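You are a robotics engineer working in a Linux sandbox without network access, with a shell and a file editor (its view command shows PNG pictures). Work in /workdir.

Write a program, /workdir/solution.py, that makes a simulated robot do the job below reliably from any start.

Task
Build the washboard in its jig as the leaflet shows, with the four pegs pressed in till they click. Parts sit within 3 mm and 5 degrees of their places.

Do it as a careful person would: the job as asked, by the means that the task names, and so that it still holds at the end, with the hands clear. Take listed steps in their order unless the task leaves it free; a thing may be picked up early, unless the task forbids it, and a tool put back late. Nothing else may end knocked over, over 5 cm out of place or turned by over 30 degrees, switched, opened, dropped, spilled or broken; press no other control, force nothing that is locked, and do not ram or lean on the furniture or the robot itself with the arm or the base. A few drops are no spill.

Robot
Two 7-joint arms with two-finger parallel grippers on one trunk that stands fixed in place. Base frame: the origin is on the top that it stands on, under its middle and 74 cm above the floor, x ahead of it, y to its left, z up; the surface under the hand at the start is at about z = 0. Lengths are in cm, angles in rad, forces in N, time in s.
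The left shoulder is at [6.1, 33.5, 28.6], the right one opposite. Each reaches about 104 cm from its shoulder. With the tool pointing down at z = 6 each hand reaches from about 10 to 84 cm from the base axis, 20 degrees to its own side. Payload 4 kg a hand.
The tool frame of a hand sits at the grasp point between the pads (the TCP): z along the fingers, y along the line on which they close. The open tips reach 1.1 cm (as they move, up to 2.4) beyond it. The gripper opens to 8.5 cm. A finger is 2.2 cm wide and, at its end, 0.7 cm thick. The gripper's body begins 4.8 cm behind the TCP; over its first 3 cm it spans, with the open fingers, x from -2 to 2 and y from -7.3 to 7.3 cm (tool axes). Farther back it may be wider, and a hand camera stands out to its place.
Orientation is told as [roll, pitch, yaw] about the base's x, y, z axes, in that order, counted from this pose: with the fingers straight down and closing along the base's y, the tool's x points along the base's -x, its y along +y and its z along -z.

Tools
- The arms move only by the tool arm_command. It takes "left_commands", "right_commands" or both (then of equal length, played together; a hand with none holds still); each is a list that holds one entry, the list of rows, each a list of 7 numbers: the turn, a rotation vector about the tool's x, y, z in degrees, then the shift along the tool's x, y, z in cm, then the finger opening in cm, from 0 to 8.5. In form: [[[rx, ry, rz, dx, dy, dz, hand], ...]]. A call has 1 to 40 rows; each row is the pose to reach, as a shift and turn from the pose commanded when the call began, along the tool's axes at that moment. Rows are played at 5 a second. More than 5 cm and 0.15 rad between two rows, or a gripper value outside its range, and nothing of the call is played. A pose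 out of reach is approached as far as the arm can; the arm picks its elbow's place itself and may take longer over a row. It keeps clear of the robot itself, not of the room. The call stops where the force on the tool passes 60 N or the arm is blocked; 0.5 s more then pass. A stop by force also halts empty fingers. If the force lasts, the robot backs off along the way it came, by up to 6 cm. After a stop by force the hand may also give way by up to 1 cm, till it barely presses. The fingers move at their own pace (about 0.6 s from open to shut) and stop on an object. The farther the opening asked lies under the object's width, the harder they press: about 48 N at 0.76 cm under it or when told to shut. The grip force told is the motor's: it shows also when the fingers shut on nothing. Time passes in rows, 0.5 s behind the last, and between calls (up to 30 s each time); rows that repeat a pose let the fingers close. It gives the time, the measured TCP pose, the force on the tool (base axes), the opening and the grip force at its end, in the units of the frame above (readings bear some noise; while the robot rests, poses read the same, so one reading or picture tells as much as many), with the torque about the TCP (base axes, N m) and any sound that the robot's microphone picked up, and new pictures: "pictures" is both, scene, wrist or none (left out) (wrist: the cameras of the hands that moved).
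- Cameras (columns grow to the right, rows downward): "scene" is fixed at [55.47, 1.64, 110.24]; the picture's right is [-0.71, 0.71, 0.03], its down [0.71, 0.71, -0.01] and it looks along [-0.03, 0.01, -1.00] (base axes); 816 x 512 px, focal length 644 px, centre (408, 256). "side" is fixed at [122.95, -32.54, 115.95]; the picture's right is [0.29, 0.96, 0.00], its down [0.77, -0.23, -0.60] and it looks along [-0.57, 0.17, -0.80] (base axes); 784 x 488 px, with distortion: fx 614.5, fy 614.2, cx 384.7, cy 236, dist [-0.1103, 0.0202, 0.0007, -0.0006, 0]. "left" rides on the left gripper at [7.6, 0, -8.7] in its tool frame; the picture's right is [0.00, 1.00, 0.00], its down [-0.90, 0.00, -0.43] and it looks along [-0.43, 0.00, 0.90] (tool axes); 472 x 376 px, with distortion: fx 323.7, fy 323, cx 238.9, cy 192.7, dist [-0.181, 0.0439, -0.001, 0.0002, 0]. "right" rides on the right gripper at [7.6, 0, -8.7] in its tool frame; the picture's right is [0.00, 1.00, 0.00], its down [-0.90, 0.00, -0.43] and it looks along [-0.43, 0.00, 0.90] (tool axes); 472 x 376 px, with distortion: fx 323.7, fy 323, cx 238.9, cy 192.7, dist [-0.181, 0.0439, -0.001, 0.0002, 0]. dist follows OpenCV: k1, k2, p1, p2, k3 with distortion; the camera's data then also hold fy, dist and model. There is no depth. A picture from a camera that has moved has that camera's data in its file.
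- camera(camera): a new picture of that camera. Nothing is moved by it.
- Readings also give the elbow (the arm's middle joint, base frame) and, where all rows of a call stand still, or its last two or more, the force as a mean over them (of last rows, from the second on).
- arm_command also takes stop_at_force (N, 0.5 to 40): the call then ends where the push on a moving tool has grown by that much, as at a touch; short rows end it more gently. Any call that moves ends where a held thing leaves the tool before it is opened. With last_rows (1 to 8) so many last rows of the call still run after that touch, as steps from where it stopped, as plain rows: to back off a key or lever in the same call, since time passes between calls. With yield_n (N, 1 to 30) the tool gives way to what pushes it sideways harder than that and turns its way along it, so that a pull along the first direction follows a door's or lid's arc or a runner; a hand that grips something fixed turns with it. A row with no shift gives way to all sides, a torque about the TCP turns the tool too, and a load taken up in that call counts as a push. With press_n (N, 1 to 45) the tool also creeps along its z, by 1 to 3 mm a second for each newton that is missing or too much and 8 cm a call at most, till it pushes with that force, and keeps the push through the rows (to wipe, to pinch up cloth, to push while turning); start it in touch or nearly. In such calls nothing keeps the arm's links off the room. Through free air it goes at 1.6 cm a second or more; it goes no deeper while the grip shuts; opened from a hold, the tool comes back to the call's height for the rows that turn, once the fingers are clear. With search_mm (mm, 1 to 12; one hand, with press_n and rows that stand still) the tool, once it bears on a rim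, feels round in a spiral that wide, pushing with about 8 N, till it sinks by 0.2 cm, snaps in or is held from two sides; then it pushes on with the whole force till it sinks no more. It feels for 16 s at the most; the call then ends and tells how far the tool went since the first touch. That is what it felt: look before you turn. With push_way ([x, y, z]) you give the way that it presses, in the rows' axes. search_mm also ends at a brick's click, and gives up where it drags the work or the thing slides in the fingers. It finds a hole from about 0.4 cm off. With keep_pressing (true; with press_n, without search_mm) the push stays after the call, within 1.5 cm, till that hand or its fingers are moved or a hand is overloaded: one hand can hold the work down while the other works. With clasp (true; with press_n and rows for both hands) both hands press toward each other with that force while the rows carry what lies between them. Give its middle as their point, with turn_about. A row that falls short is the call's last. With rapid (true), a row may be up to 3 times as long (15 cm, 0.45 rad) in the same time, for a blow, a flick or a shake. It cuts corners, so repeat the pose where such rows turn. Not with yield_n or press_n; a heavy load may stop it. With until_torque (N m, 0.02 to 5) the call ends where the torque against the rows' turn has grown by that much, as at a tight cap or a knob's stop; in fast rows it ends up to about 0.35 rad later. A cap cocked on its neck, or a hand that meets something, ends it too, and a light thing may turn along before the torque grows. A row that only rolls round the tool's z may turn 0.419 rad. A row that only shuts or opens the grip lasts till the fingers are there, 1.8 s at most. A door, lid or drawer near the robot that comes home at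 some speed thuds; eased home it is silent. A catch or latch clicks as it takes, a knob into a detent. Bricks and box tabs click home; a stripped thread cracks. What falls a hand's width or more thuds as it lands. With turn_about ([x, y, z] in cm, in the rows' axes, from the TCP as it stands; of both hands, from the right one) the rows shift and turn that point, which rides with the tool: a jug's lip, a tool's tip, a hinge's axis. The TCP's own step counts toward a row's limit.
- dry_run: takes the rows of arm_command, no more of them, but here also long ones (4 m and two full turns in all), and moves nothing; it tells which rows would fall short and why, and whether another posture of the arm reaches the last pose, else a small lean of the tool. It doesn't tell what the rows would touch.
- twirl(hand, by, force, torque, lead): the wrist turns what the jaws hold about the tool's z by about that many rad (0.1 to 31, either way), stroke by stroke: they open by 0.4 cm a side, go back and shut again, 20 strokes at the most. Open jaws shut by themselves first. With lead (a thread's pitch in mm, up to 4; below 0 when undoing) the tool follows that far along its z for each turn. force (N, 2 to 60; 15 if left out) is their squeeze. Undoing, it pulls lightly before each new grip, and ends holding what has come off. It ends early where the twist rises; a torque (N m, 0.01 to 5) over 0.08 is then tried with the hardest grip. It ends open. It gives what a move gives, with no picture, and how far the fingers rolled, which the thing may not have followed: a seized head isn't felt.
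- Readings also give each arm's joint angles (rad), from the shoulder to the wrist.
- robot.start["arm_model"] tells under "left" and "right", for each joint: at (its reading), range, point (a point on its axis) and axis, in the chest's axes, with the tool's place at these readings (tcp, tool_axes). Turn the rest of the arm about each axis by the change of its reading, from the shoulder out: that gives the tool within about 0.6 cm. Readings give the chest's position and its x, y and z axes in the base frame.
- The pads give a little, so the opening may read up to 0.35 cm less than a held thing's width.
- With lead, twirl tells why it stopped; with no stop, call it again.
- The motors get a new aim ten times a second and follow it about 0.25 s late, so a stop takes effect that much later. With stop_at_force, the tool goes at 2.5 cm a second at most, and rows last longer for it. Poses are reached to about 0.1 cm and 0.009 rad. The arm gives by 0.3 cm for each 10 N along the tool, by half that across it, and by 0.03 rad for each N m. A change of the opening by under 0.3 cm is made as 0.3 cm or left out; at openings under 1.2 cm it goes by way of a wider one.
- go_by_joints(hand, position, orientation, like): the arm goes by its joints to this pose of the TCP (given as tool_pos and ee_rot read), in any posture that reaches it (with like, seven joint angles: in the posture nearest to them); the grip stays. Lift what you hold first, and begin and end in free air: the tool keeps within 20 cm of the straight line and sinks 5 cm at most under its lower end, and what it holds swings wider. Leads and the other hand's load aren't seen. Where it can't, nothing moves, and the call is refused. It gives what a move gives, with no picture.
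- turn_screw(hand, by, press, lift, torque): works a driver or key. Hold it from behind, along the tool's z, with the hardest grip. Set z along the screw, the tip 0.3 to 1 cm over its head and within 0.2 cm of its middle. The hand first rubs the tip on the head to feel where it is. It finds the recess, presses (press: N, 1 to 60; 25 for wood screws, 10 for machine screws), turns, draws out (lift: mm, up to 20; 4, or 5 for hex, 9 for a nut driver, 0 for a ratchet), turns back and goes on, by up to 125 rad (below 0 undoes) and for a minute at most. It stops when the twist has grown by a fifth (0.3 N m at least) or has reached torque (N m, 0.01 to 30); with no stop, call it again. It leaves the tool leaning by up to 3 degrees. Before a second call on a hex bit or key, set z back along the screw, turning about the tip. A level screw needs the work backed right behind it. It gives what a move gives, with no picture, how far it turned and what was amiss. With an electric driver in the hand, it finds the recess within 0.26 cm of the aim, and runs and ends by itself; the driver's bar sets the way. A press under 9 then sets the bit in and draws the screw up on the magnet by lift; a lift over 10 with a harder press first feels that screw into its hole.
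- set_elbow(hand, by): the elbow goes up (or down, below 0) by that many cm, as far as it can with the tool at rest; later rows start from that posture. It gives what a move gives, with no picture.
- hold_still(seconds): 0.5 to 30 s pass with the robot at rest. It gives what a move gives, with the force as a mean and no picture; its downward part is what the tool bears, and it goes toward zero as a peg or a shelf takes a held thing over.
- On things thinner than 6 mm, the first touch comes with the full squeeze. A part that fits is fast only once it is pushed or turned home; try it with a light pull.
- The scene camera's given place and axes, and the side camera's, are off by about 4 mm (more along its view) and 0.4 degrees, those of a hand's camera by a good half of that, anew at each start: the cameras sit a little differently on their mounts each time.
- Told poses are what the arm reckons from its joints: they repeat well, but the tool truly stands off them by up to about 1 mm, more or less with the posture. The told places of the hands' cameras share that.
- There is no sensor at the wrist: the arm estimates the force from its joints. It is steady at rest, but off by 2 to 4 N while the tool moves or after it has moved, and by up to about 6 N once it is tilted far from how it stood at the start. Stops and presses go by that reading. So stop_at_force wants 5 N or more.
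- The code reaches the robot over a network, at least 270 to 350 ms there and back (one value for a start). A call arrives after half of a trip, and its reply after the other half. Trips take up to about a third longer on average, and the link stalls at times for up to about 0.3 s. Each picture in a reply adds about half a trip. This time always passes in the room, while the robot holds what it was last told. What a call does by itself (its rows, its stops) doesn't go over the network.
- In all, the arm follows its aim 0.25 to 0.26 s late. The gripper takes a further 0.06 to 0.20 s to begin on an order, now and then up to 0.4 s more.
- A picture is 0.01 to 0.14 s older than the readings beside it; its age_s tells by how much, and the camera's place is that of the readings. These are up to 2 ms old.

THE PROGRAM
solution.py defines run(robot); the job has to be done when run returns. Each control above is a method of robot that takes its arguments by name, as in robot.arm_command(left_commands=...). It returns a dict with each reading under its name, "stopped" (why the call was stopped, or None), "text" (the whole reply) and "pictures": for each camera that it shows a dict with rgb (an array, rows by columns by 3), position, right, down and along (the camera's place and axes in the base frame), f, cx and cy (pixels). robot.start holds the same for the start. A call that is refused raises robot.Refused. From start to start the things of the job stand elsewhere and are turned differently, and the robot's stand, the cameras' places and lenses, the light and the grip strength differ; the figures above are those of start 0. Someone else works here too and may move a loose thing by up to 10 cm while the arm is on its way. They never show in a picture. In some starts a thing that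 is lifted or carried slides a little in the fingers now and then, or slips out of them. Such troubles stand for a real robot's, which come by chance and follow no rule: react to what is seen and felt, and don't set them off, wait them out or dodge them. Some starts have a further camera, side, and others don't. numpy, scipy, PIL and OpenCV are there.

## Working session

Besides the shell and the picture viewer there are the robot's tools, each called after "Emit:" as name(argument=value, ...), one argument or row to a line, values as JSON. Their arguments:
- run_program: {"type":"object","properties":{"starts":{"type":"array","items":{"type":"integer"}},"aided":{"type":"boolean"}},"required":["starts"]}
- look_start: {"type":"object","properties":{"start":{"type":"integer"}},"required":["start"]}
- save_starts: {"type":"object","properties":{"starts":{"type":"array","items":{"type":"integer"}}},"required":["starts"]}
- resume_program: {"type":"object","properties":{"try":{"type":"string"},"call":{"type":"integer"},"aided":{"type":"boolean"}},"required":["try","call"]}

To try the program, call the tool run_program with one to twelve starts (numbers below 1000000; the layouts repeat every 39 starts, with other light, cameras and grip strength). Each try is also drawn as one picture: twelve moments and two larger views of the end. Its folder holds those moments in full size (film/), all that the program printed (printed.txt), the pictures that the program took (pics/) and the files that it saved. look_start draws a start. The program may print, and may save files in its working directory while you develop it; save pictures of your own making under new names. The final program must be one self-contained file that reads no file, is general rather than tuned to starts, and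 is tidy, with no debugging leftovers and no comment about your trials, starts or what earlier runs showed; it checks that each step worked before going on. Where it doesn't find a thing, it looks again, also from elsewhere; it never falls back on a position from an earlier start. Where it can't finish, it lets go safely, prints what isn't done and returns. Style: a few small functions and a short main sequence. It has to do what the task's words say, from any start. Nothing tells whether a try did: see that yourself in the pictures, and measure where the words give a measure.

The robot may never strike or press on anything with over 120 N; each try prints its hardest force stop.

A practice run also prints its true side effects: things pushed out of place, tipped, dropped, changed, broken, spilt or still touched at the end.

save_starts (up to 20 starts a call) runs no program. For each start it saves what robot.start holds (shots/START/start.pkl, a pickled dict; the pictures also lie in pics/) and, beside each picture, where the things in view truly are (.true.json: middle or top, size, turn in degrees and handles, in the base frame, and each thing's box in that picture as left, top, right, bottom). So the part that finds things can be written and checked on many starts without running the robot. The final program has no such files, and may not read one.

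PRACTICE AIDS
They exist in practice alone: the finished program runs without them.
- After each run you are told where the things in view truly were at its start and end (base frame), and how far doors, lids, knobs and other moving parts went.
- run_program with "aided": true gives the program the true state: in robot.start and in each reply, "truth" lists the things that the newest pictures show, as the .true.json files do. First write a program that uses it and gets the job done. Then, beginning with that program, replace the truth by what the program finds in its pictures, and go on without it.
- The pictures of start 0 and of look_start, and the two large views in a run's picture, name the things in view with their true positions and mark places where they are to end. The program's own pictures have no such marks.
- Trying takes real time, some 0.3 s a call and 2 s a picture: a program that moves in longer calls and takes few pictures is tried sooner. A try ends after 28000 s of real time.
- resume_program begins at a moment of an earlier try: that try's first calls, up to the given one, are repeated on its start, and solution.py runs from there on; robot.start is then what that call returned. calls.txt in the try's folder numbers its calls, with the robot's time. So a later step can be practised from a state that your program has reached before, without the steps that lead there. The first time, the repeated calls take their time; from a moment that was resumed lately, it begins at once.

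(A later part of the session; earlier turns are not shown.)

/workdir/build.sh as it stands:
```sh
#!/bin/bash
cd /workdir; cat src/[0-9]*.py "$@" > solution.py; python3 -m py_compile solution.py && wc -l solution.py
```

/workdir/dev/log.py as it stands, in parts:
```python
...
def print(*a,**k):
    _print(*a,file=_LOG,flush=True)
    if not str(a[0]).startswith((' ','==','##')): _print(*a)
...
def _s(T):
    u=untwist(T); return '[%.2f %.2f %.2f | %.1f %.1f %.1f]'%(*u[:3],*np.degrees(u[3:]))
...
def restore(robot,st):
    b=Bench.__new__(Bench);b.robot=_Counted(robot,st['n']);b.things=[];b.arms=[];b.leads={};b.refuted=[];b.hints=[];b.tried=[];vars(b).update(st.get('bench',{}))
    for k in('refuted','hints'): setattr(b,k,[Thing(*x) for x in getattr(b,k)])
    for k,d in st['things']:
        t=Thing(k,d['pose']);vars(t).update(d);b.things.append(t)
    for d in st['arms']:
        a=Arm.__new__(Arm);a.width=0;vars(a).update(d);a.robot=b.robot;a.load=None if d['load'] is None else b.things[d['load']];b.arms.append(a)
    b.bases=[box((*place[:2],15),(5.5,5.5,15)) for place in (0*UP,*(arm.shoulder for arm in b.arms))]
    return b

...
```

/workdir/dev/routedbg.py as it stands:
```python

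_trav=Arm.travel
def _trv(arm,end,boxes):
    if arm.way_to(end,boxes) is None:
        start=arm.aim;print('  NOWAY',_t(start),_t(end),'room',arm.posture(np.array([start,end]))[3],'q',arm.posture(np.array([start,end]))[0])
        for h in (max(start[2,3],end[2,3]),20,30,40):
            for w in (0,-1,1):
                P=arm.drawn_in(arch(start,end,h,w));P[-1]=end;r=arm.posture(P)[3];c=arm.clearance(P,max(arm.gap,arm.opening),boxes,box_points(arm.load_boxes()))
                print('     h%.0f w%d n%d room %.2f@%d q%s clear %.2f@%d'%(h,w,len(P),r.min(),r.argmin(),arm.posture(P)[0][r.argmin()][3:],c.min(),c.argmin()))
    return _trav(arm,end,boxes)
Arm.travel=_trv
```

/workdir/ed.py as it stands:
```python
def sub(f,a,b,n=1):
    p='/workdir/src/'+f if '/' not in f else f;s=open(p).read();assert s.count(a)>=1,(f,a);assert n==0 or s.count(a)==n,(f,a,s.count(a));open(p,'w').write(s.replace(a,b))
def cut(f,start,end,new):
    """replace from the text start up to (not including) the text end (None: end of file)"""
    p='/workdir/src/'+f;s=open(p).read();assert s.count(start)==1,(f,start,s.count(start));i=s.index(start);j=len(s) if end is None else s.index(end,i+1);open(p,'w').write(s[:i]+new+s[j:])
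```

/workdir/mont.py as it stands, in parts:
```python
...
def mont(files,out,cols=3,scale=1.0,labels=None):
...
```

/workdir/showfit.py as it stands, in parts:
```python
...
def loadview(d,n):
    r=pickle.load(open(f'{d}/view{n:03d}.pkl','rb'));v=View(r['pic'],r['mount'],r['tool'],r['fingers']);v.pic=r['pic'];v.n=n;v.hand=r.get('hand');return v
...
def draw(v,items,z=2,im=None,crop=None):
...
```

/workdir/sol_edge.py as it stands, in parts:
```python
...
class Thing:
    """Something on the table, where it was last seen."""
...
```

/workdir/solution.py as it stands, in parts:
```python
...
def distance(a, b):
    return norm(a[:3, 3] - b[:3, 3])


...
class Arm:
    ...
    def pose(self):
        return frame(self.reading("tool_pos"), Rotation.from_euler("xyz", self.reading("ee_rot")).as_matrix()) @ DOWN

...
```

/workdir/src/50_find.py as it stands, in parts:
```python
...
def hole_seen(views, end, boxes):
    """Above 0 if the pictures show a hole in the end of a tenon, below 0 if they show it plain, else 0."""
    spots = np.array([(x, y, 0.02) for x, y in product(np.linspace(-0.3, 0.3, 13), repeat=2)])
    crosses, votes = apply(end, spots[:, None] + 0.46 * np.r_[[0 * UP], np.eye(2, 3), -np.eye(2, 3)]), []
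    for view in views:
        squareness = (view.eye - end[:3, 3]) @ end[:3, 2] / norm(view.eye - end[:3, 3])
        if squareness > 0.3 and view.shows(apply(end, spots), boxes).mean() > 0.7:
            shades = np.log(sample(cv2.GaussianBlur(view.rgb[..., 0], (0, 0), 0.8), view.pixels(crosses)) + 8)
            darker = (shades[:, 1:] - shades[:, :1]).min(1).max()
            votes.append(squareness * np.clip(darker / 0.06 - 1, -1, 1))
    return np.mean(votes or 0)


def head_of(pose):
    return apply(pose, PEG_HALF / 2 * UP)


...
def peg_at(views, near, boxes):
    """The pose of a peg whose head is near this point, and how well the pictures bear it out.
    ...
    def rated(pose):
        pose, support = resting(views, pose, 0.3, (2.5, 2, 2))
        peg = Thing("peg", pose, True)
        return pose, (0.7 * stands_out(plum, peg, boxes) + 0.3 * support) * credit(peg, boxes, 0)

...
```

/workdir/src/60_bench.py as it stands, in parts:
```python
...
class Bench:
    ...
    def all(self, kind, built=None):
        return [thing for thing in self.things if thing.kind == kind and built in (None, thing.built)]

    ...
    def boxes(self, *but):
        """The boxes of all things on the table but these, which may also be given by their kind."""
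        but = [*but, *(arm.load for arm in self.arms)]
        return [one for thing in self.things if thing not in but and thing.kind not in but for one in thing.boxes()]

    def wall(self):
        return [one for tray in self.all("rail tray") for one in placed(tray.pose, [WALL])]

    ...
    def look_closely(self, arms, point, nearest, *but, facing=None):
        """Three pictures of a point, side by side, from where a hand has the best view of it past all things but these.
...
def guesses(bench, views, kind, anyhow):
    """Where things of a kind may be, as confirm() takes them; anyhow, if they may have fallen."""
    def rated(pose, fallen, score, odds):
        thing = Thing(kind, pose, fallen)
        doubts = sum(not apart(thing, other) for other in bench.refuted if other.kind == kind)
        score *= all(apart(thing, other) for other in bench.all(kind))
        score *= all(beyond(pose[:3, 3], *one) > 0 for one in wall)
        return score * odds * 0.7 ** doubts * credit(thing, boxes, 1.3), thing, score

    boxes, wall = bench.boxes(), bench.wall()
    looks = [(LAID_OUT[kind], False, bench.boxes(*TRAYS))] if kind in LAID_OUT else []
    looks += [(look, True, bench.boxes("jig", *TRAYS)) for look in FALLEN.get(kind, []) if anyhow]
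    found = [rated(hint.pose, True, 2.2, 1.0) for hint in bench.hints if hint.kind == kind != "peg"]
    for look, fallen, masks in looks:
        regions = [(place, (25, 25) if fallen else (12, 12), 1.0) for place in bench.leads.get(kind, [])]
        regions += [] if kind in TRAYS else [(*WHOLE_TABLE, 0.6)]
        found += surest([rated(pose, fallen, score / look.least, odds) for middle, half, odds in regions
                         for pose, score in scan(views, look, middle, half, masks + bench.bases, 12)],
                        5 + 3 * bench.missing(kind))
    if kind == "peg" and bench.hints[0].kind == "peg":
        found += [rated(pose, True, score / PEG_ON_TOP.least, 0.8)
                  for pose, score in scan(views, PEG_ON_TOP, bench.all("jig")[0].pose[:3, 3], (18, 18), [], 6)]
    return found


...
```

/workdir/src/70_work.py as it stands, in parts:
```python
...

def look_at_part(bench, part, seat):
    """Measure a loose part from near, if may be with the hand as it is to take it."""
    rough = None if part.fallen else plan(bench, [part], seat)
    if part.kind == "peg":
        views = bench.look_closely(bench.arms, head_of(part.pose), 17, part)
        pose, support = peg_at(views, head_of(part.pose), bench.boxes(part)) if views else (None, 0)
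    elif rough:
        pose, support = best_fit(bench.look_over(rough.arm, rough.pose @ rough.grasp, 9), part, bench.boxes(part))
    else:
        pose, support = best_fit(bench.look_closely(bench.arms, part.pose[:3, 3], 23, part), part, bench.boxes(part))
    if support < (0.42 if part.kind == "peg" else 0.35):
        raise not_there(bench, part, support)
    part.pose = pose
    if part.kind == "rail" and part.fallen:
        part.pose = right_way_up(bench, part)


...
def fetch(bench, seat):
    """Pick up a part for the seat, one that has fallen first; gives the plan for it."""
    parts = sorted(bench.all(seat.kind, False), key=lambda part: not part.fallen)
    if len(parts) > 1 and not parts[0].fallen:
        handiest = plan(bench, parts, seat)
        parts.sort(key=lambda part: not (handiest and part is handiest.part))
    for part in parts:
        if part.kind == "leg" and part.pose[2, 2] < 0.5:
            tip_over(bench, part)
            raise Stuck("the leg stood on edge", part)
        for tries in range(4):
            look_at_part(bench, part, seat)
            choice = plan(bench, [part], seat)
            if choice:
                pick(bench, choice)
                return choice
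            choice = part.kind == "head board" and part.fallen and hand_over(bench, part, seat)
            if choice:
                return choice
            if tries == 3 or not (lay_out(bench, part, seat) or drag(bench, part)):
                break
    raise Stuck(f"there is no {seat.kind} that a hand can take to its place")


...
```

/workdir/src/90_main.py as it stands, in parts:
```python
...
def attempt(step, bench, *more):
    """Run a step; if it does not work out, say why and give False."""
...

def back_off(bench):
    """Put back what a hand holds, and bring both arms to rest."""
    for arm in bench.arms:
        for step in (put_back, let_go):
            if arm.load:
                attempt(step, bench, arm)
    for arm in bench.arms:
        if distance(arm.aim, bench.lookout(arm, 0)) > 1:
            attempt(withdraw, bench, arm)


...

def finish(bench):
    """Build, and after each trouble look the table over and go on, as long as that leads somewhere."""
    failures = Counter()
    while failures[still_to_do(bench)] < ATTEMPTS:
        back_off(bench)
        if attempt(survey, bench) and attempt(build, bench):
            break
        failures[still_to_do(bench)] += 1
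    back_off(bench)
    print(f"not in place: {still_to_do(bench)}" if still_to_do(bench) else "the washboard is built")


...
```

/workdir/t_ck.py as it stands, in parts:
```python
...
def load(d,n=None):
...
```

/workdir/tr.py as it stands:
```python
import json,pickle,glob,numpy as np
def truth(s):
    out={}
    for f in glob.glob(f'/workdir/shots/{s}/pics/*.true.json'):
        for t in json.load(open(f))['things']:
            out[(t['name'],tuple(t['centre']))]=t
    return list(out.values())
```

```bash
cd /workdir && cat > e16.py <<'EOF'
from ed import sub
sub('60_bench.py','''    found = [rated(hint.pose, True, 2.2, 1.0) for hint in bench.hints if hint.kind == kind != "peg"]
    for look, fallen, masks in looks:
        regions = [(place, (25, 25) if fallen else (12, 12), 1.0) for place in bench.leads.get(kind, [])]
''','''    found = [rated(hint.pose, True, 2.2, 1.0) for hint in bench.hints
             if hint.kind == kind != "peg" and any(norm(hint.pose[:2, 3] - lead[:2]) < 3 for lead in leads)]
    for look, fallen, masks in looks:
        regions = [(lead, (25, 25) if fallen else (12, 12), 1.0) for lead in leads]
''')
sub('60_bench.py','''    boxes, wall = bench.boxes(), bench.wall()
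''','''    boxes, wall, leads = bench.boxes(), bench.wall(), bench.leads.get(kind, [])
''')
sub('70_work.py','''    """Pick up a part for the seat, one that has fallen first; gives the plan for it."""
    parts = sorted(bench.all(seat.kind, False), key=lambda part: not part.fallen)
''','''    """Pick up a part for the seat, first one that lies in its way or has fallen; gives the plan for it."""
    parts = sorted(bench.all(seat.kind, False), key=lambda one: (distance(one.pose, seat.where()) > 4, not one.fallen))
''')
sub('90_main.py','''def finish(bench):
''','''def collapsed(bench):
    """Whether the frame has come down with a peg in it, so that its parts cannot be taken one by one."""
    return bool(bench.all("peg", True)) and len(bench.all("leg", True)) < 2


def finish(bench):
''')
sub('90_main.py','''        if attempt(survey, bench) and attempt(build, bench):
''','''        if attempt(survey, bench) and (collapsed(bench) or attempt(build, bench)):
''')
sub('90_main.py','''    back_off(bench)
    print(f"not in''','''    back_off(bench)
    if collapsed(bench):
        print("the frame has fallen over")
    print(f"not in''')
sub('50_find.py','darker / 0.06 - 1','darker / 0.08 - 1')
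EOF
python e16.py && sed -i 's/a=Arm.__new__(Arm);a.width=0;/a=Arm.__new__(Arm);a.width=0;a.clicked=False;/' dev/log.py && ./build.sh && awk 'length>120' solution.py; cat v/pegre.txt; cat resume.sh; cat smoke.py
```

```text
1987 solution.py
#!/bin/bash
# ./resume.sh "RUN_startS:CALL ..." [extra dev files]: builds solution.py that restores the checkpoint whose time matches, and calls RESUME(bench)
cd /workdir; L="$1"; shift
python3 - $L <<'PY'
import sys,base64,zlib
bs=[base64.b64encode(zlib.compress(open('/workdir/runs/%s/ck%03d.pkl'%(a.split(':')[0],int(a.split(':')[1])),'rb').read())).decode() for a in sys.argv[1:]]
open('/workdir/dev/_resume.py','w').write(f'''
def RESUME(bench): finish(bench)
def run(robot):
    import base64,zlib
    sts=[_pk.loads(zlib.decompress(base64.b64decode(b))) for b in {bs!r}]
    def off(st): return sum(norm(np.subtract(robot.start[a['hand']+'_tool_pos'],a['reply'][a['hand']+'_tool_pos'])) for a in st['arms'] if a['hand']+'_tool_pos' in robot.start)+0.001*abs(robot.start.get('time',0)-max(a['reply']['time'] for a in st['arms']))
    bench=restore(robot,min(sts,key=off))
    try: RESUME(bench)
    except Stuck as e: print('STUCK',e)
    except Exception as e:
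        print('  '+_tb.format_exc());print('CRASH',repr(e)[:150])
''')
PY
./build.sh dev/log.py dev/_resume.py "$@"
"""kinematic mock: planning and control flow on saved layouts, with perfect sight. usage: smoke.py [log] [drop=KIND] starts.."""
import sys,os,glob,pickle,time,traceback,io,contextlib
os.environ['OMP_NUM_THREADS']='1'
import numpy as np
from multiprocessing import Pool
from tr import truth
LOG='log' in sys.argv
DROP=[a[5:].replace('_',' ') for a in sys.argv if a.startswith('drop=')]
src=''.join(open(f).read() for f in sorted(glob.glob('/workdir/src/[0-9]*.py')))
NAMES={'washboard jig':'jig','washboard leg':'leg','washboard rail':'rail','washboard leaflet':'leaflet','rail board':'rail tray','leg board':'leg tray','panel board':'panel tray'}
def job(s0):
    s=s0%39;rng=np.random.default_rng(s0)
    G={};exec(compile(src,'src','exec'),G);g=type('G',(),{k:staticmethod(v) if callable(v) and not isinstance(v,type) else v for k,v in G.items() if not k.startswith('__')})
    T=[]
    for t in truth(s):
        k=NAMES.get(t['name'],t['name']);c=list(t['centre'])
        if k not in g.SHAPES or k=='panel tray': continue
        if k in('jig','leaflet','rail tray','leg tray'): c[2]=0
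        p=g.level(*c,np.radians(t['yaw']))
        if k=='peg' and t['tilt']>1: p=PEGS(s,t,g)
        if k=='leg' and t['tilt']>3: p=p@g.turn(x=np.radians(t['tilt']))
        T.append(G['Thing'](k,p,k=='peg'))
    K=lambda k:[t for t in T if t.kind==k]
    if not K('leaflet'): T.append(G['Thing']('leaflet',g.level(22,-20,0,2.36)))
    if K('head board') and K('ribbed panel'): T.append(G['Thing']('panel tray',g.lined_up(K('ribbed panel')+K('head board'),np.array([-4.1,4.1]),-7.3)))
    B=[];notes=[];drops=list(DROP);due=[None];dragging=[0]
    def fall(part):
        b=B[0];jig=b.all('jig')[0]
        for _ in range(2000):
            xy=part.pose[:2,3]+rng.normal(0,7,2)
            lie={'rail':g.shift(z=1.19)@g.turn(y=np.pi/2)@g.turn(z=rng.integers(4)*np.pi/2),'leg':g.shift(z=1),'peg':g.shift(z=.95)@g.turn(y=np.pi/2)}.get(part.kind,g.shift(z=.3)@g.turn(x=np.pi/2))
            for z in (0,.8,1):
                p=g.level(*xy,z,rng.uniform(0,6.3))@lie;pts=g.apply(p,g.box_points(part.shape.boxes,.7))
                rel=g.apply(np.linalg.inv(jig.pose),p[:3,3]);on=z==0 or any(g.beyond(np.r_[xy,z-.05],*t.boxes()[0])<0 for t in b.things if t.kind in('jig',*g.TRAYS))
                if on and np.hypot(*xy)<78 and g.gaps(pts[None],0,b.boxes(part))[0]>-.02: return p
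    class R:
        Refused=KeyError
        def __init__(r):
            r.start=pickle.load(open(f'/workdir/shots/{s}/start.pkl','rb'));r.t=0;r.n=0;r.arms={};r.state={k:v for k,v in r.start.items() if k not in('pictures',)}
            r.pose={h:g.frame(r.start[h+'_tool_pos'],g.Rotation.from_euler('xyz',r.start[h+'_ee_rot']).as_matrix())@g.DOWN for h in('left','right')}
            r.cam={h:np.linalg.inv(r.pose[h])@g.View(r.start['pictures'][h]).told for h in r.pose};r.width=3.2
        def reply(r,text='',**more):
            r.n+=1
            for h,p in r.pose.items():
                r.state[h+'_tool_pos']=p[:3,3].copy();r.state[h+'_ee_rot']=g.Rotation.from_matrix((p@g.DOWN)[:3,:3]).as_euler('xyz');r.state[h+'_joint angles']=[0]*7
            r.state.update(time=r.t,stopped=None,text=text);return {**r.state,**more}
        def arm_command(r,**k):
            more={}
            for h,arm in zip(r.pose,B[0].arms):
                if h+'_commands' in k:
                    rows=np.array(k[h+'_commands'][0]);assert 1<=len(rows)<=40
                    P=[r.pose[h]]+[r.pose[h]@g.twist(np.r_[x[3:6],np.radians(x[:3])]) for x in rows]
                    for a,b in zip(P,P[1:]):
                        d=g.untwist(np.linalg.inv(a)@b);assert np.linalg.norm(d[:3])<5 and np.linalg.norm(d[3:])<.15,d
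                    r.pose[h]=P[-1];r.t+=len(rows)/5+.9
                    if arm.load and due[0] is not None:
                        due[0]-=1
                        if due[0]<0:
                            due[0]=None;r.width=0;arm.load.pose=r.pose[h]@arm.hold;p=fall(arm.load);T.append(G['Thing'](arm.load.kind,p,True));notes.append('DROP(%.0f,%.0f,%.1f)'%tuple(p[:3,3]))
                    r.state[h+'_finger_gap']=rows[-1,6] if rows[-1,6]>0 else r.width
                    if not arm.load and rows[-1,6]==0 and r.pose[h][2,3]<21.5 and r.pose[h][2,3]>19 and k.get('stop_at_force')==6: r.pose[h][2,3]=21.46;more=dict(stopped='force')
            if dragging[0] and k.get('stop_at_force'): r.pose[[h for h in r.pose if h+'_commands' in k][0]][2,3]+=1;more=dict(stopped='force')
            return r.reply('',**more,**(dict(heard='snap') if 'press_n' in k else {}))
        def hold_still(r,seconds): r.t+=seconds;return r.reply()
        def go_by_joints(r,hand,position,orientation,like):
            notes.append('J') if r.n>10 else 0
            r.pose[hand]=g.frame(position,g.Rotation.from_euler('xyz',orientation).as_matrix())@g.DOWN;return r.reply()
        def camera(r,camera):
            c=r.pose[camera]@r.cam[camera];p=dict(r.start['pictures'][camera]);p.update(rgb=p['rgb'][:8,:8],position=c[:3,3],right=c[:3,0],down=c[:3,1],along=c[:3,2]);r.t+=.6;r.n+=1
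            return dict(pictures={camera:p})
    r=R()
    def guesses(bench,views,kind,anyhow):
        out=K(kind)
        for t in out: T.remove(t)
        return [(2,t,2) for t in out]
    _rc=G['recheck']
    def recheck(bench,views):
        T.extend(bench.all('peg',False));_rc(bench,views)
    G['recheck']=recheck;G['guesses']=guesses;G['fit']=lambda views,thing,*a,**k:(thing.pose,.9 if views else 0);G['calibrate']=lambda *a:None;G['stands_out']=lambda *a:0
    G['peg_at']=lambda views,head,boxes:(min(B[0].all('peg'),key=lambda t:np.linalg.norm(g.head_of(t.pose)-head)).pose,.9)
    _fg=G['Bench'].forget
    def forget(self,t):
        _fg(self,t)
        if r.width: T.append(t)
    G['Bench'].forget=forget
    _bi=G['Bench'].__init__
    def binit(self,robot): _bi(self,robot);B.append(self)
    G['Bench'].__init__=binit
    _pick=G['pick']
    def pick(bench,c):
        r.width=c.openings[0];sl=np.degrees(np.arccos(np.clip(-c.grasp[2,2],-1,1)));notes.append(c.arm.hand[0]+c.part.kind[:2]+('%.0f'%sl if c.part.fallen else ''))
        if c.part.kind in drops and rng.random()<{'rail':.4,'peg':.4,'leg':.55}.get(c.part.kind,1): drops.remove(c.part.kind);due[0]=rng.integers(0,4)
        return _pick(bench,c)
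    G['pick']=pick;G['ATTEMPTS']=2
    _dr=G['drag']
    def drag(b,p):
        P=p.pose;dragging[0]=1;ok=_dr(b,p);dragging[0]=0;notes.append('drag%.0f'%g.distance(P,p.pose) if ok else 'nodrag');return ok
    G['drag']=drag
    _gr=G['grip']
    def grip(b,c):
        r.width=c.openings[0]
        if any(a.load for a in b.arms): notes.append('H%s%.0f'%(c.arm.hand[0],c.pose[2,3]))
        return _gr(b,c)
    G['grip']=grip
    _sd=G['set_down']
    def set_down(*a): notes.append('down');return _sd(*a)
    G['set_down']=set_down
    if LOG:
        os.makedirs('/tmp/smk',exist_ok=True);os.chdir('/tmp/smk');exec(open('/workdir/dev/log.py').read()+open('/workdir/dev/routedbg.py').read(),G)
    out=io.StringIO();t0=time.time()
    with contextlib.redirect_stdout(out):
        try: G['run'](r)
        except Exception: print(traceback.format_exc()[-900:])
    return '%d: t%.0f n%d cpu%.0f %s | %s'%(s0,r.t,r.n,time.time()-t0,' '.join(notes),out.getvalue().strip().replace('the washboard is built','OK').replace('\n',' ; ')[:900])
def PEGS(s,t,g):
    f='/workdir/pegtruth.pkl'
    if os.path.exists(f):
        for p in pickle.load(open(f,'rb')).get(s,[]):
            if np.linalg.norm(p[:3,3]-t['centre'])<.5: return p
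    return g.level(*t['centre'],np.radians(t['yaw']))@g.turn(x=np.radians(t['tilt']))
if __name__=='__main__':
    S=[int(a) for a in sys.argv[1:] if a.isdigit()] or range(39)
    with Pool(2) as P:
        for o in P.imap(job,S): print(o,flush=True)
```

```bash
cd /workdir; OMP_NUM_THREADS=1 timeout 560 python smoke.py 0 5 13 17 22 30; cat v/pegre.txt; ps aux | grep t_pegre | head -3; grep -h -A1 "== checkpoint" runs/039_start18[78]/log.txt | grep -B1 "start_peg\|press" | paste - - | head -30
```

```text
0: t904 n514 cpu19 lle rra rra rra rra rhe rri rle rpe75 rpe0 rpe75 rpe0 | OK
5: t1036 n571 cpu35 lle rra rra rra rra rhe rri rle rpe0 rpe120 down lpe90 rpe105 down lpe75 rpe0 | OK
13: t1111 n611 cpu45 lle rra rra rra rra lhe lri rle rpe90 down rpe90 lpe120 down rpe45 rpe60 down rpe75 rpe0 | OK
17: t1027 n576 cpu38 lle rra rra rra rra lhe lri rle rpe75 rpe105 down rpe75 rpe90 down rpe75 rpe0 | OK
22: t1068 n590 cpu38 lle rra rra rra rra lhe lri rle rpe0 rpe90 down lpe75 rpe90 down lpe75 rpe0 | OK
30: t1122 n611 cpu63 rle rra rra rra rra lhe lri rle rpe90 down rpe90 rpe90 down lpe75 rpe120 down lpe75 lpe0 | OK
== checkpoint 432 ['ribbed panel']	#### start_peg peg
--	== checkpoint 464 ['peg']
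#### press peg	--
== checkpoint 475 ['peg']	#### start_peg peg
--	== checkpoint 503 ['peg']
#### press peg	--
== checkpoint 509 ['peg']	#### start_peg peg
--	== checkpoint 537 ['peg']
#### press peg	--
== checkpoint 544 ['peg']	#### start_peg peg
--	== checkpoint 581 ['peg']
#### press peg	--
== checkpoint 550 ['leg']	#### start_peg peg
--	== checkpoint 593 ['peg']
#### press peg	--
== checkpoint 600 ['peg']	#### start_peg peg
--	== checkpoint 641 ['peg']
#### press peg	--
== checkpoint 649 ['peg']	#### start_peg peg
--	== checkpoint 712 ['peg']
#### start_peg peg	--
== checkpoint 810 ['peg']	#### press peg
--	== checkpoint 818 ['peg']
#### start_peg peg	--
== checkpoint 891 ['peg']	#### press pegsrc:661: UserWarning: Gimbal lock detected. Setting third angle to zero since it is not possible to uniquely determine all angles.
src:661: UserWarning: Gimbal lock detected. Setting third angle to zero since it is not possible to uniquely determine all angles.
src:661: UserWarning: Gimbal lock detected. Setting third angle to zero since it is not possible to uniquely determine all angles.
```

```bash
cd /workdir && OMP_NUM_THREADS=1 python - <<'EOF'
import pickle,numpy as np,time
from showfit import *
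S=pickle.load(open('v/pegset.pkl','rb'));S=[s for s in S if int(s['d'][5:8])>=30]
sl=lambda p:np.degrees(np.arccos(np.clip(p[2,2],-1,1)))
S=[s for k,s in enumerate(S) if s['old'][1]>.42 and (round(sl(s['old'][0])) not in (0,90,180) or k%3==0)]
print(len(S))
s=S[0];t=time.process_time();peg_at([loadview(s['d'],n) for n in s['views']],s['near'],s['boxes']);print(time.process_time()-t)
EOF
cat v/pegre.txt
```

```text
104
11.713880593
104
030_start99 117 old 90 0.69 new 85 0.71 [ 41.27 -40.79   0.99] [ 40.7 -40.9   1. ]
031_start114 173 old 125 0.61 new 125 0.61 [ 40.53 -23.99   0.91] None
031_start114 187 old 120 0.53 new 58 0.53 [ 40.59 -24.31   1.12] None
031_start131 113 old 124 0.44 new 60 0.46 [ 64.68 -13.63   1.11] [ 64.4 -14.    1. ]
031_start135 108 old 95 0.55 new 95 0.55 [ 60.01 -40.87   0.93] [ 60.2 -40.2   1. ]
033_start159 119 old 79 0.55 new 79 0.55 [ 48.56 -34.7    1.04] [ 48.5 -36.    1. ]
033_start160 112 old 97 0.61 new 97 0.61 [ 53.62 -40.51   0.94] [ 53.4 -40.1   1. ]
033_start171 105 old 98 0.68 new 98 0.68 [ 52.43 -40.55   0.94] [ 52.5 -39.9   1. ]
033_start173 126 old 118 0.57 new 118 0.57 [ 54.27 -24.89   0.92] [ 54.1 -25.4   1.2]
039_start191 130 old 95 0.58 new 95 0.58 [ 62.75 -15.38   0.93] [ 63.3 -15.6   1. ]
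039_start197 113 old 85 0.66 new 85 0.66 [ 60.61 -32.     1.77] [ 60.  -31.6   1.7]
```

```bash
cd /workdir && for a in "031_start114 173" "031_start114 187" "031_start131 113"; do set -- $a; echo "--- $a"; grep -A40 "fit#$2 " runs/$1/log.txt | grep -v "^  t" | cut -c1-200 | head -14; done; cat showfit.py | head -40
```

```text
--- 031_start114 173
    fit#173 peg AT [ 40.53 -24.1    0.5 ] axis [ 0.25  0.78 -0.58] views [235, 236, 237] sup 0.61 -> [40.38 -24.46 1.26 | -77.2 105.3 39.9] delta [-0.15 -0.36 0.76 | -77.2 105.3 39.9]
    PICK peg left slant 120 w3.1 [40.38 -24.46 1.26 | -77.2 105.3 39.9] [40.10 -23.82 2.99 | lean -8.1 -11.0 yaw -99.4]
    fit#174 peg  views [238] sup 0.23 -> [40.42 -24.07 1.26 | -77.0 105.5 39.8] delta [0.04 0.38 -0.00 | 0.0 -0.0 -0.2]
the peg has moved
== checkpoint 749 ['peg']
#### survey
    fit#175 jig  views [239, 240, 241, 242, 243, 244, 245, 246, 247, 248] sup 0.80 -> [45.96 -2.94 0.01 | -0.0 0.0 89.9] delta [0.01 -0.01 0.00 | -0.0 0.0 -0.1]
    fit#176 leg  views [239, 240, 241, 242, 243, 244, 245, 246, 247, 248] sup 0.76 -> [45.93 -2.94 2.01 | -0.0 0.0 90.1] delta [-0.09 0.04 -0.00 | 0.0 -0.0 -0.1]
    fit#177 leg  views [239, 240, 241, 242, 243, 244, 245, 246, 247, 248] sup 0.76 -> [46.00 -2.89 17.01 | -0.0 -0.0 90.2] delta [-0.01 0.09 0.00 | 0.0 -0.0 -0.1]
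    fit#178 jig  views [239, 240, 241, 242, 243, 244, 245, 246, 247, 248] sup 0.80 -> [45.96 -2.94 0.01 | -0.0 0.0 89.9] delta [0.00 -0.00 0.00 | -0.0 0.0 0.0]
    fit#179 leaflet  views [239, 240, 241, 242, 243, 244, 245, 246, 247, 248] sup 0.64 -> [19.64 -3.21 -0.00 | -0.0 0.0 96.4] delta [-0.03 -0.01 -0.00 | 0.0 0.0 -0.0]
    fit#180 rail  views [239, 240, 241, 242, 243, 244, 245, 246, 247, 248] sup 0.67 -> [46.11 -18.09 9.51 | -0.0 0.0 91.9] delta [0.02 0.05 0.00 | 0.0 0.0 1.1]
    fit#181 rail  views [239, 240, 241, 242, 243, 244, 245, 246, 247, 248] sup 0.54 -> [46.04 -5.93 9.51 | -0.0 0.0 89.6] delta [0.02 0.02 0.00 | -0.0 0.0 -0.5]
    fit#182 rail  views [239, 240, 241, 242, 243, 244, 245, 246, 247, 248] sup 0.57 -> [46.06 -10.89 9.51 | -0.0 0.0 89.9] delta [0.01 0.08 0.00 | 0.0 0.0 -0.6]
--- 031_start114 187
    fit#187 peg AT [ 40.38 -24.12   0.8 ] axis [-0.58  0.64 -0.51] views [252, 253, 254] sup 0.53 -> [40.80 -24.40 1.22 | -126.9 56.4 72.6] delta [0.42 -0.28 0.42 | -126.9 56.4 72.6]
    PICK peg right slant 90 w3.1 [40.80 -24.40 1.22 | -126.9 56.4 72.6] [40.25 -23.79 3.12 | lean -22.6 -20.4 yaw -48.0]
    fit#188 peg  views [255] sup 0.47 -> [40.47 -24.11 1.22 | -127.3 55.9 72.9] delta [-0.33 0.29 -0.00 | -0.0 0.0 0.6]
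    fit#189 peg INHAND  views [256] sup 0.37 -> [40.37 -24.13 1.22 | -127.3 56.0 73.2] delta [-0.00 0.00 0.00 | -0.0 0.2 0.0]
    fit#190 peg INHAND  views [257] sup 0.76 -> [40.42 -24.08 5.18 | -133.5 58.6 65.6] delta [-0.07 -0.02 -0.09 | -0.0 -7.5 0.0]
    SETDOWN peg [60.70 -3.37 1.75 | 69.7 69.0 -69.7]
    fit#191 peg INHAND  views [258] sup 0.56 -> [60.74 -3.37 5.29 | 69.9 69.4 -69.7] delta [0.00 -0.00 -0.04 | -0.0 -0.3 -0.0]
    fit#192 peg AT [60.71 -3.96  2.09] axis [-0.  0. -1.] views [259, 260, 261] sup 0.82 -> [60.65 -4.32 1.90 | -168.0 -64.5 0.0] delta [-0.06 -0.36 -0.19 | -168.0 -64.5 0.0]
    PICK peg left slant 120 w3.1 [60.65 -4.32 1.90 | -168.0 -64.5 0.0] [61.09 -2.96 3.08 | lean -57.1 18.5 yaw 72.0]
--- 031_start131 113
    fit#113 peg AT [ 64.24 -13.72   1.7 ] axis [-0.38  0.74 -0.56] views [160, 161, 162] sup 0.44 -> [64.70 -14.06 1.25 | -118.1 71.6 62.9] delta [0.46 -0.34 -0.45 | -118.1 71.6 62.9]
    PICK peg right slant 90 w3.1 [64.70 -14.06 1.25 | -118.1 71.6 62.9] [64.00 -12.71 2.70 | lean -30.0 -15.7 yaw -62.5]
    fit#114 peg  views [163] sup 0.26 -> [64.68 -14.32 1.25 | -117.9 71.8 62.9] delta [-0.02 -0.27 0.00 | 0.0 0.0 -0.2]
the peg has moved
== checkpoint 480 ['peg']
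#### survey
    fit#115 jig  views [164, 165, 166, 167, 168, 169, 170, 171, 172, 173] sup 0.69 -> [41.50 -4.94 -0.00 | -0.0 -0.0 134.9] delta [0.01 -0.01 -0.00 | -0.0 0.0 -0.0]
    fit#116 leg  views [164, 165, 166, 167, 168, 169, 170, 171, 172, 173] sup 0.64 -> [41.45 -4.75 17.00 | -0.0 0.0 135.3] delta [0.03 -0.02 0.00 | 0.0 0.0 0.2]
    fit#117 leg  views [164, 165, 166, 167, 168, 169, 170, 171, 172, 173] sup 0.61 -> [41.50 -4.81 2.00 | -0.0 -0.0 135.1] delta [0.05 -0.10 0.00 | 0.0 -0.0 0.2]
    fit#118 jig  views [164, 165, 166, 167, 168, 169, 170, 171, 172, 173] sup 0.68 -> [41.50 -4.94 -0.00 | -0.0 -0.0 134.9] delta [0.00 0.00 -0.00 | -0.0 0.0 -0.0]
import sys,pickle,numpy as np,cv2,glob,os
from offline import *
def loadview(d,n):
    r=pickle.load(open(f'{d}/view{n:03d}.pkl','rb'));v=View(r['pic'],r['mount'],r['tool'],r['fingers']);v.pic=r['pic'];v.n=n;v.hand=r.get('hand');return v
def loadfits(d):
    F=[]
    with open(d+'/fits.pkl','rb') as f:
        while 1:
            try: x=pickle.load(f)
            except EOFError: return F
            F+=x if isinstance(x,list) else [x]
def rundir(a):
    r,s=a.split('/') if '/' in a else (a,'*')
    return glob.glob(f'/workdir/runs/{r}_start{s}')[0]
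def draw(v,items,z=2,im=None,crop=None):
    if im is None: im=cv2.resize(bgr(v.pic['rgb']),None,fx=z,fy=z,interpolation=cv2.INTER_CUBIC)
    P=[]
    for th,pose,boxes in items:
        _,e=sighting(v,th,pose,boxes)
        if not len(e): continue
        uv,n,w=nearest_edges(v,e,inv(v.pose)@pose,2);p=v.pixels(apply(pose,e[:,0]));P.append(p)
        for a,b,c in zip(p,uv,w):
            cv2.circle(im,tuple(((a+.5)*z*16-8).astype(int)),20,(0,255,0) if np.linalg.norm(a-b)<.8 and c>.2 else (255,0,255),-1,cv2.LINE_AA,4)
    if crop and P:
        P=np.concatenate(P);c=((P.min(0)+P.max(0))/2*z).astype(int);h=crop//2
        c=np.clip(c,h,np.array(im.shape[1::-1])-h);im=im[c[1]-h:c[1]+h,c[0]-h:c[0]+h]
    return im
if __name__=='__main__':
    # showfit.py zoom crop RUN/START:fit[+fit][@viewindex] ...
    z=float(sys.argv[1]);crop=int(sys.argv[2]);ims=[];L=[]
    for a in sys.argv[3:]:
        r,f=a.split(':');d=rundir(r);F=loadfits(d);f,_,vi=f.partition('@')
        fs=[F[int(k)-1] for k in f.split('+')]
        for n in ([fs[0]['views'][int(vi)]] if vi else fs[0]['views'][:3]):
            ims.append(draw(loadview(d,n),[(Thing(f['kind'],f['pose']),f['pose'],f['boxes']) for f in fs],z,crop=crop));L.append(a+' v%d'%n)
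    mont(ims,'/workdir/v/a.png',min(len(ims),max(1,1560//ims[0].shape[1])),1,L)
```

```bash
cd /workdir && cat > t_peg2.py <<'EOF'
from showfit import *
S=pickle.load(open('v/pegset.pkl','rb'));S=[s for s in S if int(s['d'][5:8])>=30]
sl=lambda p:np.degrees(np.arccos(np.clip(p[2,2],-1,1)))
S=[s for k,s in enumerate(S) if s['old'][1]>.42 and (round(sl(s['old'][0])) not in (0,90,180) or k%3==0)]
R=pickle.load(open('v/pegre.pkl','rb'))
ims=[];L=[]
for s,(p,u) in zip(S,R):
    if abs(sl(p)-sl(s['old'][0]))>20:
        for pose,tag in ((s['old'][0],'old'),(p,'new')):
            for n in s['views']:
                ims.append(draw(loadview(s['d'],n),[(Thing('peg',pose),pose,s['boxes'])],4,crop=300));L.append('%s %s v%d'%(s['d'][9:],tag,n))
mont(ims,'/workdir/v/a.png',6,0.85,L)
EOF
OMP_NUM_THREADS=1 python t_peg2.py; ls t_*204* 2>/dev/null; grep -l "204" t_*.py
```

```text
t_204.py
t_204.py
t_inhand.py
```

View /workdir/v/a.png

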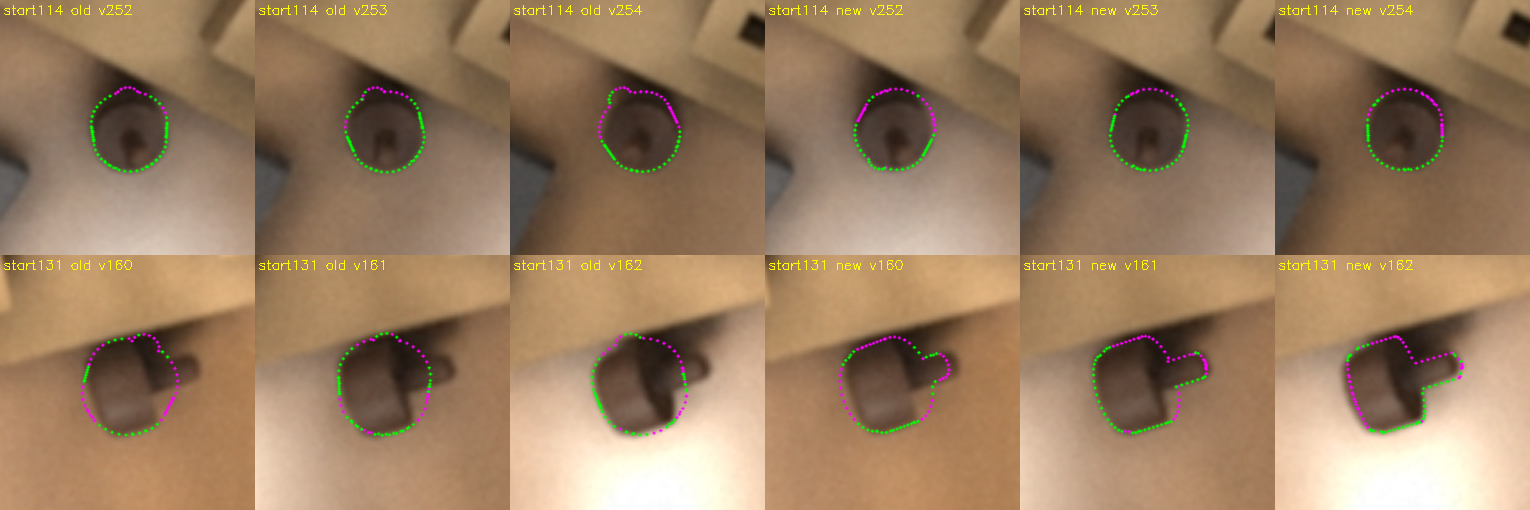

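```bash
cd /workdir && grep "peg AT" runs/031_start131/log.txt | cut -c1-150 | head -4; cat > t_peg3.py <<'EOF'
from showfit import *
from multiprocessing import Pool
sl=lambda p:np.degrees(np.arccos(np.clip(p[2,2],-1,1)))
S=pickle.load(open('v/pegset.pkl','rb'))
print(np.histogram([s['old'][1] for s in S if int(s['d'][5:8])>=30],[0,.3,.42,.5,.55,.6,.65,.7,1]))
# pairs of looks at an unmoved peg
P=[]
for a,b in zip(S,S[1:]):
    if a['d']==b['d'] and norm(head_of(a['old'][0])-head_of(b['old'][0]))<.9 and a['old'][1]>.42 and b['old'][1]>.42: P.append((a,b))
def f(ab):
    a,b=ab;return peg_at([loadview(a['d'],n) for n in a['views']+b['views']],a['near'],a['boxes'])
if __name__=='__main__':
    print(len(P));R=Pool().map(f,P);ims=[];L=[]
    for (a,b),(p,u) in zip(P,R):
        print(a['d'][5:],a['k'],b['k'],'a %.0f %.2f b %.0f %.2f both %.0f %.2f'%(sl(a['old'][0]),a['old'][1],sl(b['old'][0]),b['old'][1],sl(p),u))
        for n in (a['views'][1],b['views'][1]):
            ims.append(draw(loadview(a['d'],n),[(Thing('peg',p),p,a['boxes'])],4,crop=260));L.append('%s v%d'%(a['d'][9:],n))
    mont(ims,'/workdir/v/a.png',8,0.75,L)
EOF
OMP_NUM_THREADS=1 timeout 550 python t_peg3.py
```

```text
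    fit#97 peg AT [ 55.91 -28.05   2.9 ] axis [0. 0. 1.] views [138, 139, 140] sup 0.87 -> [55.98 -28.05 2.18 | -0.0 0.0 111.4] delta [0.08 0.01 -0.72
    fit#105 peg AT [ 69.24 -14.39   2.9 ] axis [ 0. -0.  1.] views [149, 150, 151] sup 0.84 -> [69.47 -14.38 2.18 | 0.0 0.0 -11.7] delta [0.23 0.00 -0
    fit#113 peg AT [ 64.24 -13.72   1.7 ] axis [-0.38  0.74 -0.56] views [160, 161, 162] sup 0.44 -> [64.70 -14.06 1.25 | -118.1 71.6 62.9] delta [0.4
    fit#127 peg AT [ 64.24 -13.72   1.7 ] axis [0.66 0.75 0.  ] views [177, 178, 179] sup 0.63 -> [64.31 -14.10 0.94 | -38.2 84.0 38.2] delta [0.08 -0
(array([  3,   2,   4,   8,  14,  17,  16, 231]), array([0.  , 0.3 , 0.42, 0.5 , 0.55, 0.6 , 0.65, 0.7 , 1.  ]))
25
026_start40 150 163 a 0 1.00 b 0 1.00 both 0 0.93
026_start40 221 229 a 90 0.92 b 90 0.86 both 90 0.88
026_start40 244 252 a 90 0.85 b 90 0.85 both 90 0.85
026_start40 252 260 a 90 0.85 b 90 0.85 both 90 0.82
026_start47 132 140 a 90 0.85 b 90 0.87 both 90 0.74
028_start41 148 162 a 90 0.71 b 90 0.70 both 90 0.76
028_start42 126 131 a 180 0.99 b 180 0.99 both 180 0.69
028_start42 195 208 a 180 0.92 b 180 0.90 both 133 0.22
028_start42 208 221 a 180 0.90 b 180 1.00 both 57 0.22
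028_start42 221 234 a 180 1.00 b 180 0.90 both 180 0.23
028_start42 234 247 a 180 0.90 b 180 1.00 both 52 0.24
028_start42 247 260 a 180 1.00 b 180 1.00 both 180 0.25
028_start43 184 197 a 90 0.71 b 90 0.86 both 180 0.35
028_start52 145 158 a 81 0.91 b 77 0.87 both 90 0.70
028_start52 158 171 a 77 0.87 b 82 1.00 both 90 0.69
028_start52 171 184 a 82 1.00 b 79 0.70 both 90 0.68
028_start52 184 197 a 79 0.70 b 83 1.00 both 90 0.67
029_start18 147 160 a 180 0.81 b 180 0.80 both 180 0.84
031_start114 173 187 a 125 0.61 b 120 0.53 both 180 0.59
031_start114 192 197 a 180 0.82 b 90 0.81 both 180 0.55
031_start130 124 142 a 90 0.79 b 90 0.60 both 84 0.64
031_start131 113 127 a 124 0.44 b 90 0.63 both 90 0.57
031_start135 130 143 a 180 0.60 b 180 0.83 both 180 0.74
033_start167 127 141 a 90 0.79 b 90 0.73 both 90 0.47
039_start195 126 140 a 90 0.74 b 90 0.78 both 90 0.73
```

View /workdir/v/a.png

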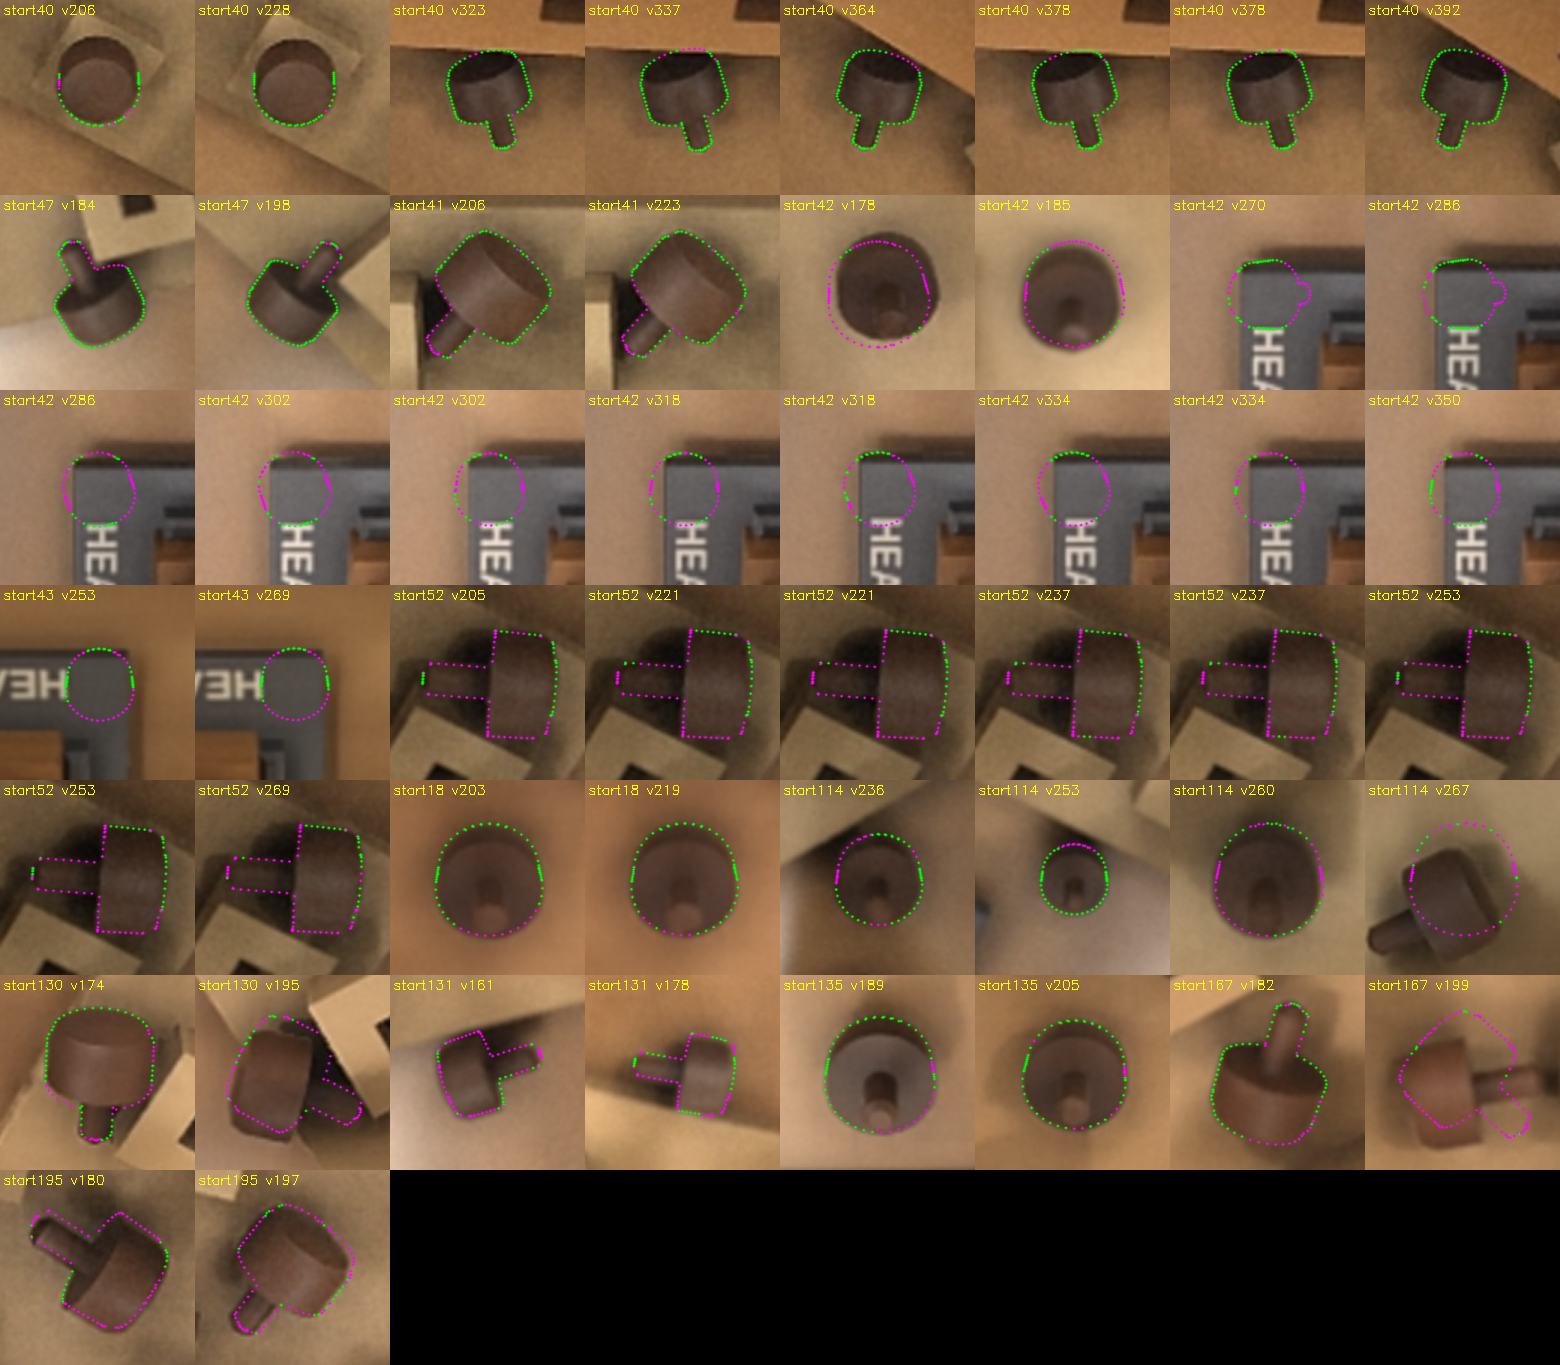

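```bash
cd /workdir && cat > e16b.py <<'EOF'
from ed import sub
sub('70_work.py','''def look_at_part(bench, part, seat):
''','''def look_at_peg(bench, peg):
    """The peg's pose and its support; if the first pictures leave doubt, more are taken from another side."""
    views = []
    for _ in range(2):
        views += bench.look_closely(bench.arms, head_of(peg.pose), 17, peg)
        pose, support = peg_at(views, head_of(peg.pose), bench.boxes(peg)) if views else (None, 0)
        if not 0.35 < support < 0.63:
            break
    return pose, support


def look_at_part(bench, part, seat):
''')
sub('70_work.py','''        views = bench.look_closely(bench.arms, head_of(part.pose), 17, part)
        pose, support = peg_at(views, head_of(part.pose), bench.boxes(part)) if views else (None, 0)
    elif rough:''','''        pose, support = look_at_peg(bench, part)
    elif rough:''')
EOF
python e16b.py && cat >> dev/log.py <<'EOF'
_stands_in=stands_in
def stands_in(bench,peg,seat,*a):
    r=_stands_in(bench,peg,seat,*a);print('    STANDS',r,_s(peg.pose));return r
_hole_seen=hole_seen
def hole_seen(*a):
    r=_hole_seen(*a);print('    HOLE %.2f'%r);return r
EOF
for s in 187 189 190 191 192 193 194 195 196 197 198; do echo $s $(grep -h -A1 "== checkpoint" runs/039_start$s/log.txt | grep -B1 "start_peg" | grep checkpoint | awk '{print $3}'); done; ./build.sh dev/log.py
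```

```text
187 432 475 509 544
189 443 483 516 555
190 414 456 495 575 619
191 475 524 564 607
192 432 478 541 609
193 429 469 503 545
194 425 474 513 555
195 417 457 499 567 631
196 490 536 579 620 671
197 445 492 536 580
198 414 461 547 633
2143 solution.py
```

```bash
cd /workdir && ./resume.sh "039_start190:414"
```

```text
2154 solution.py
```

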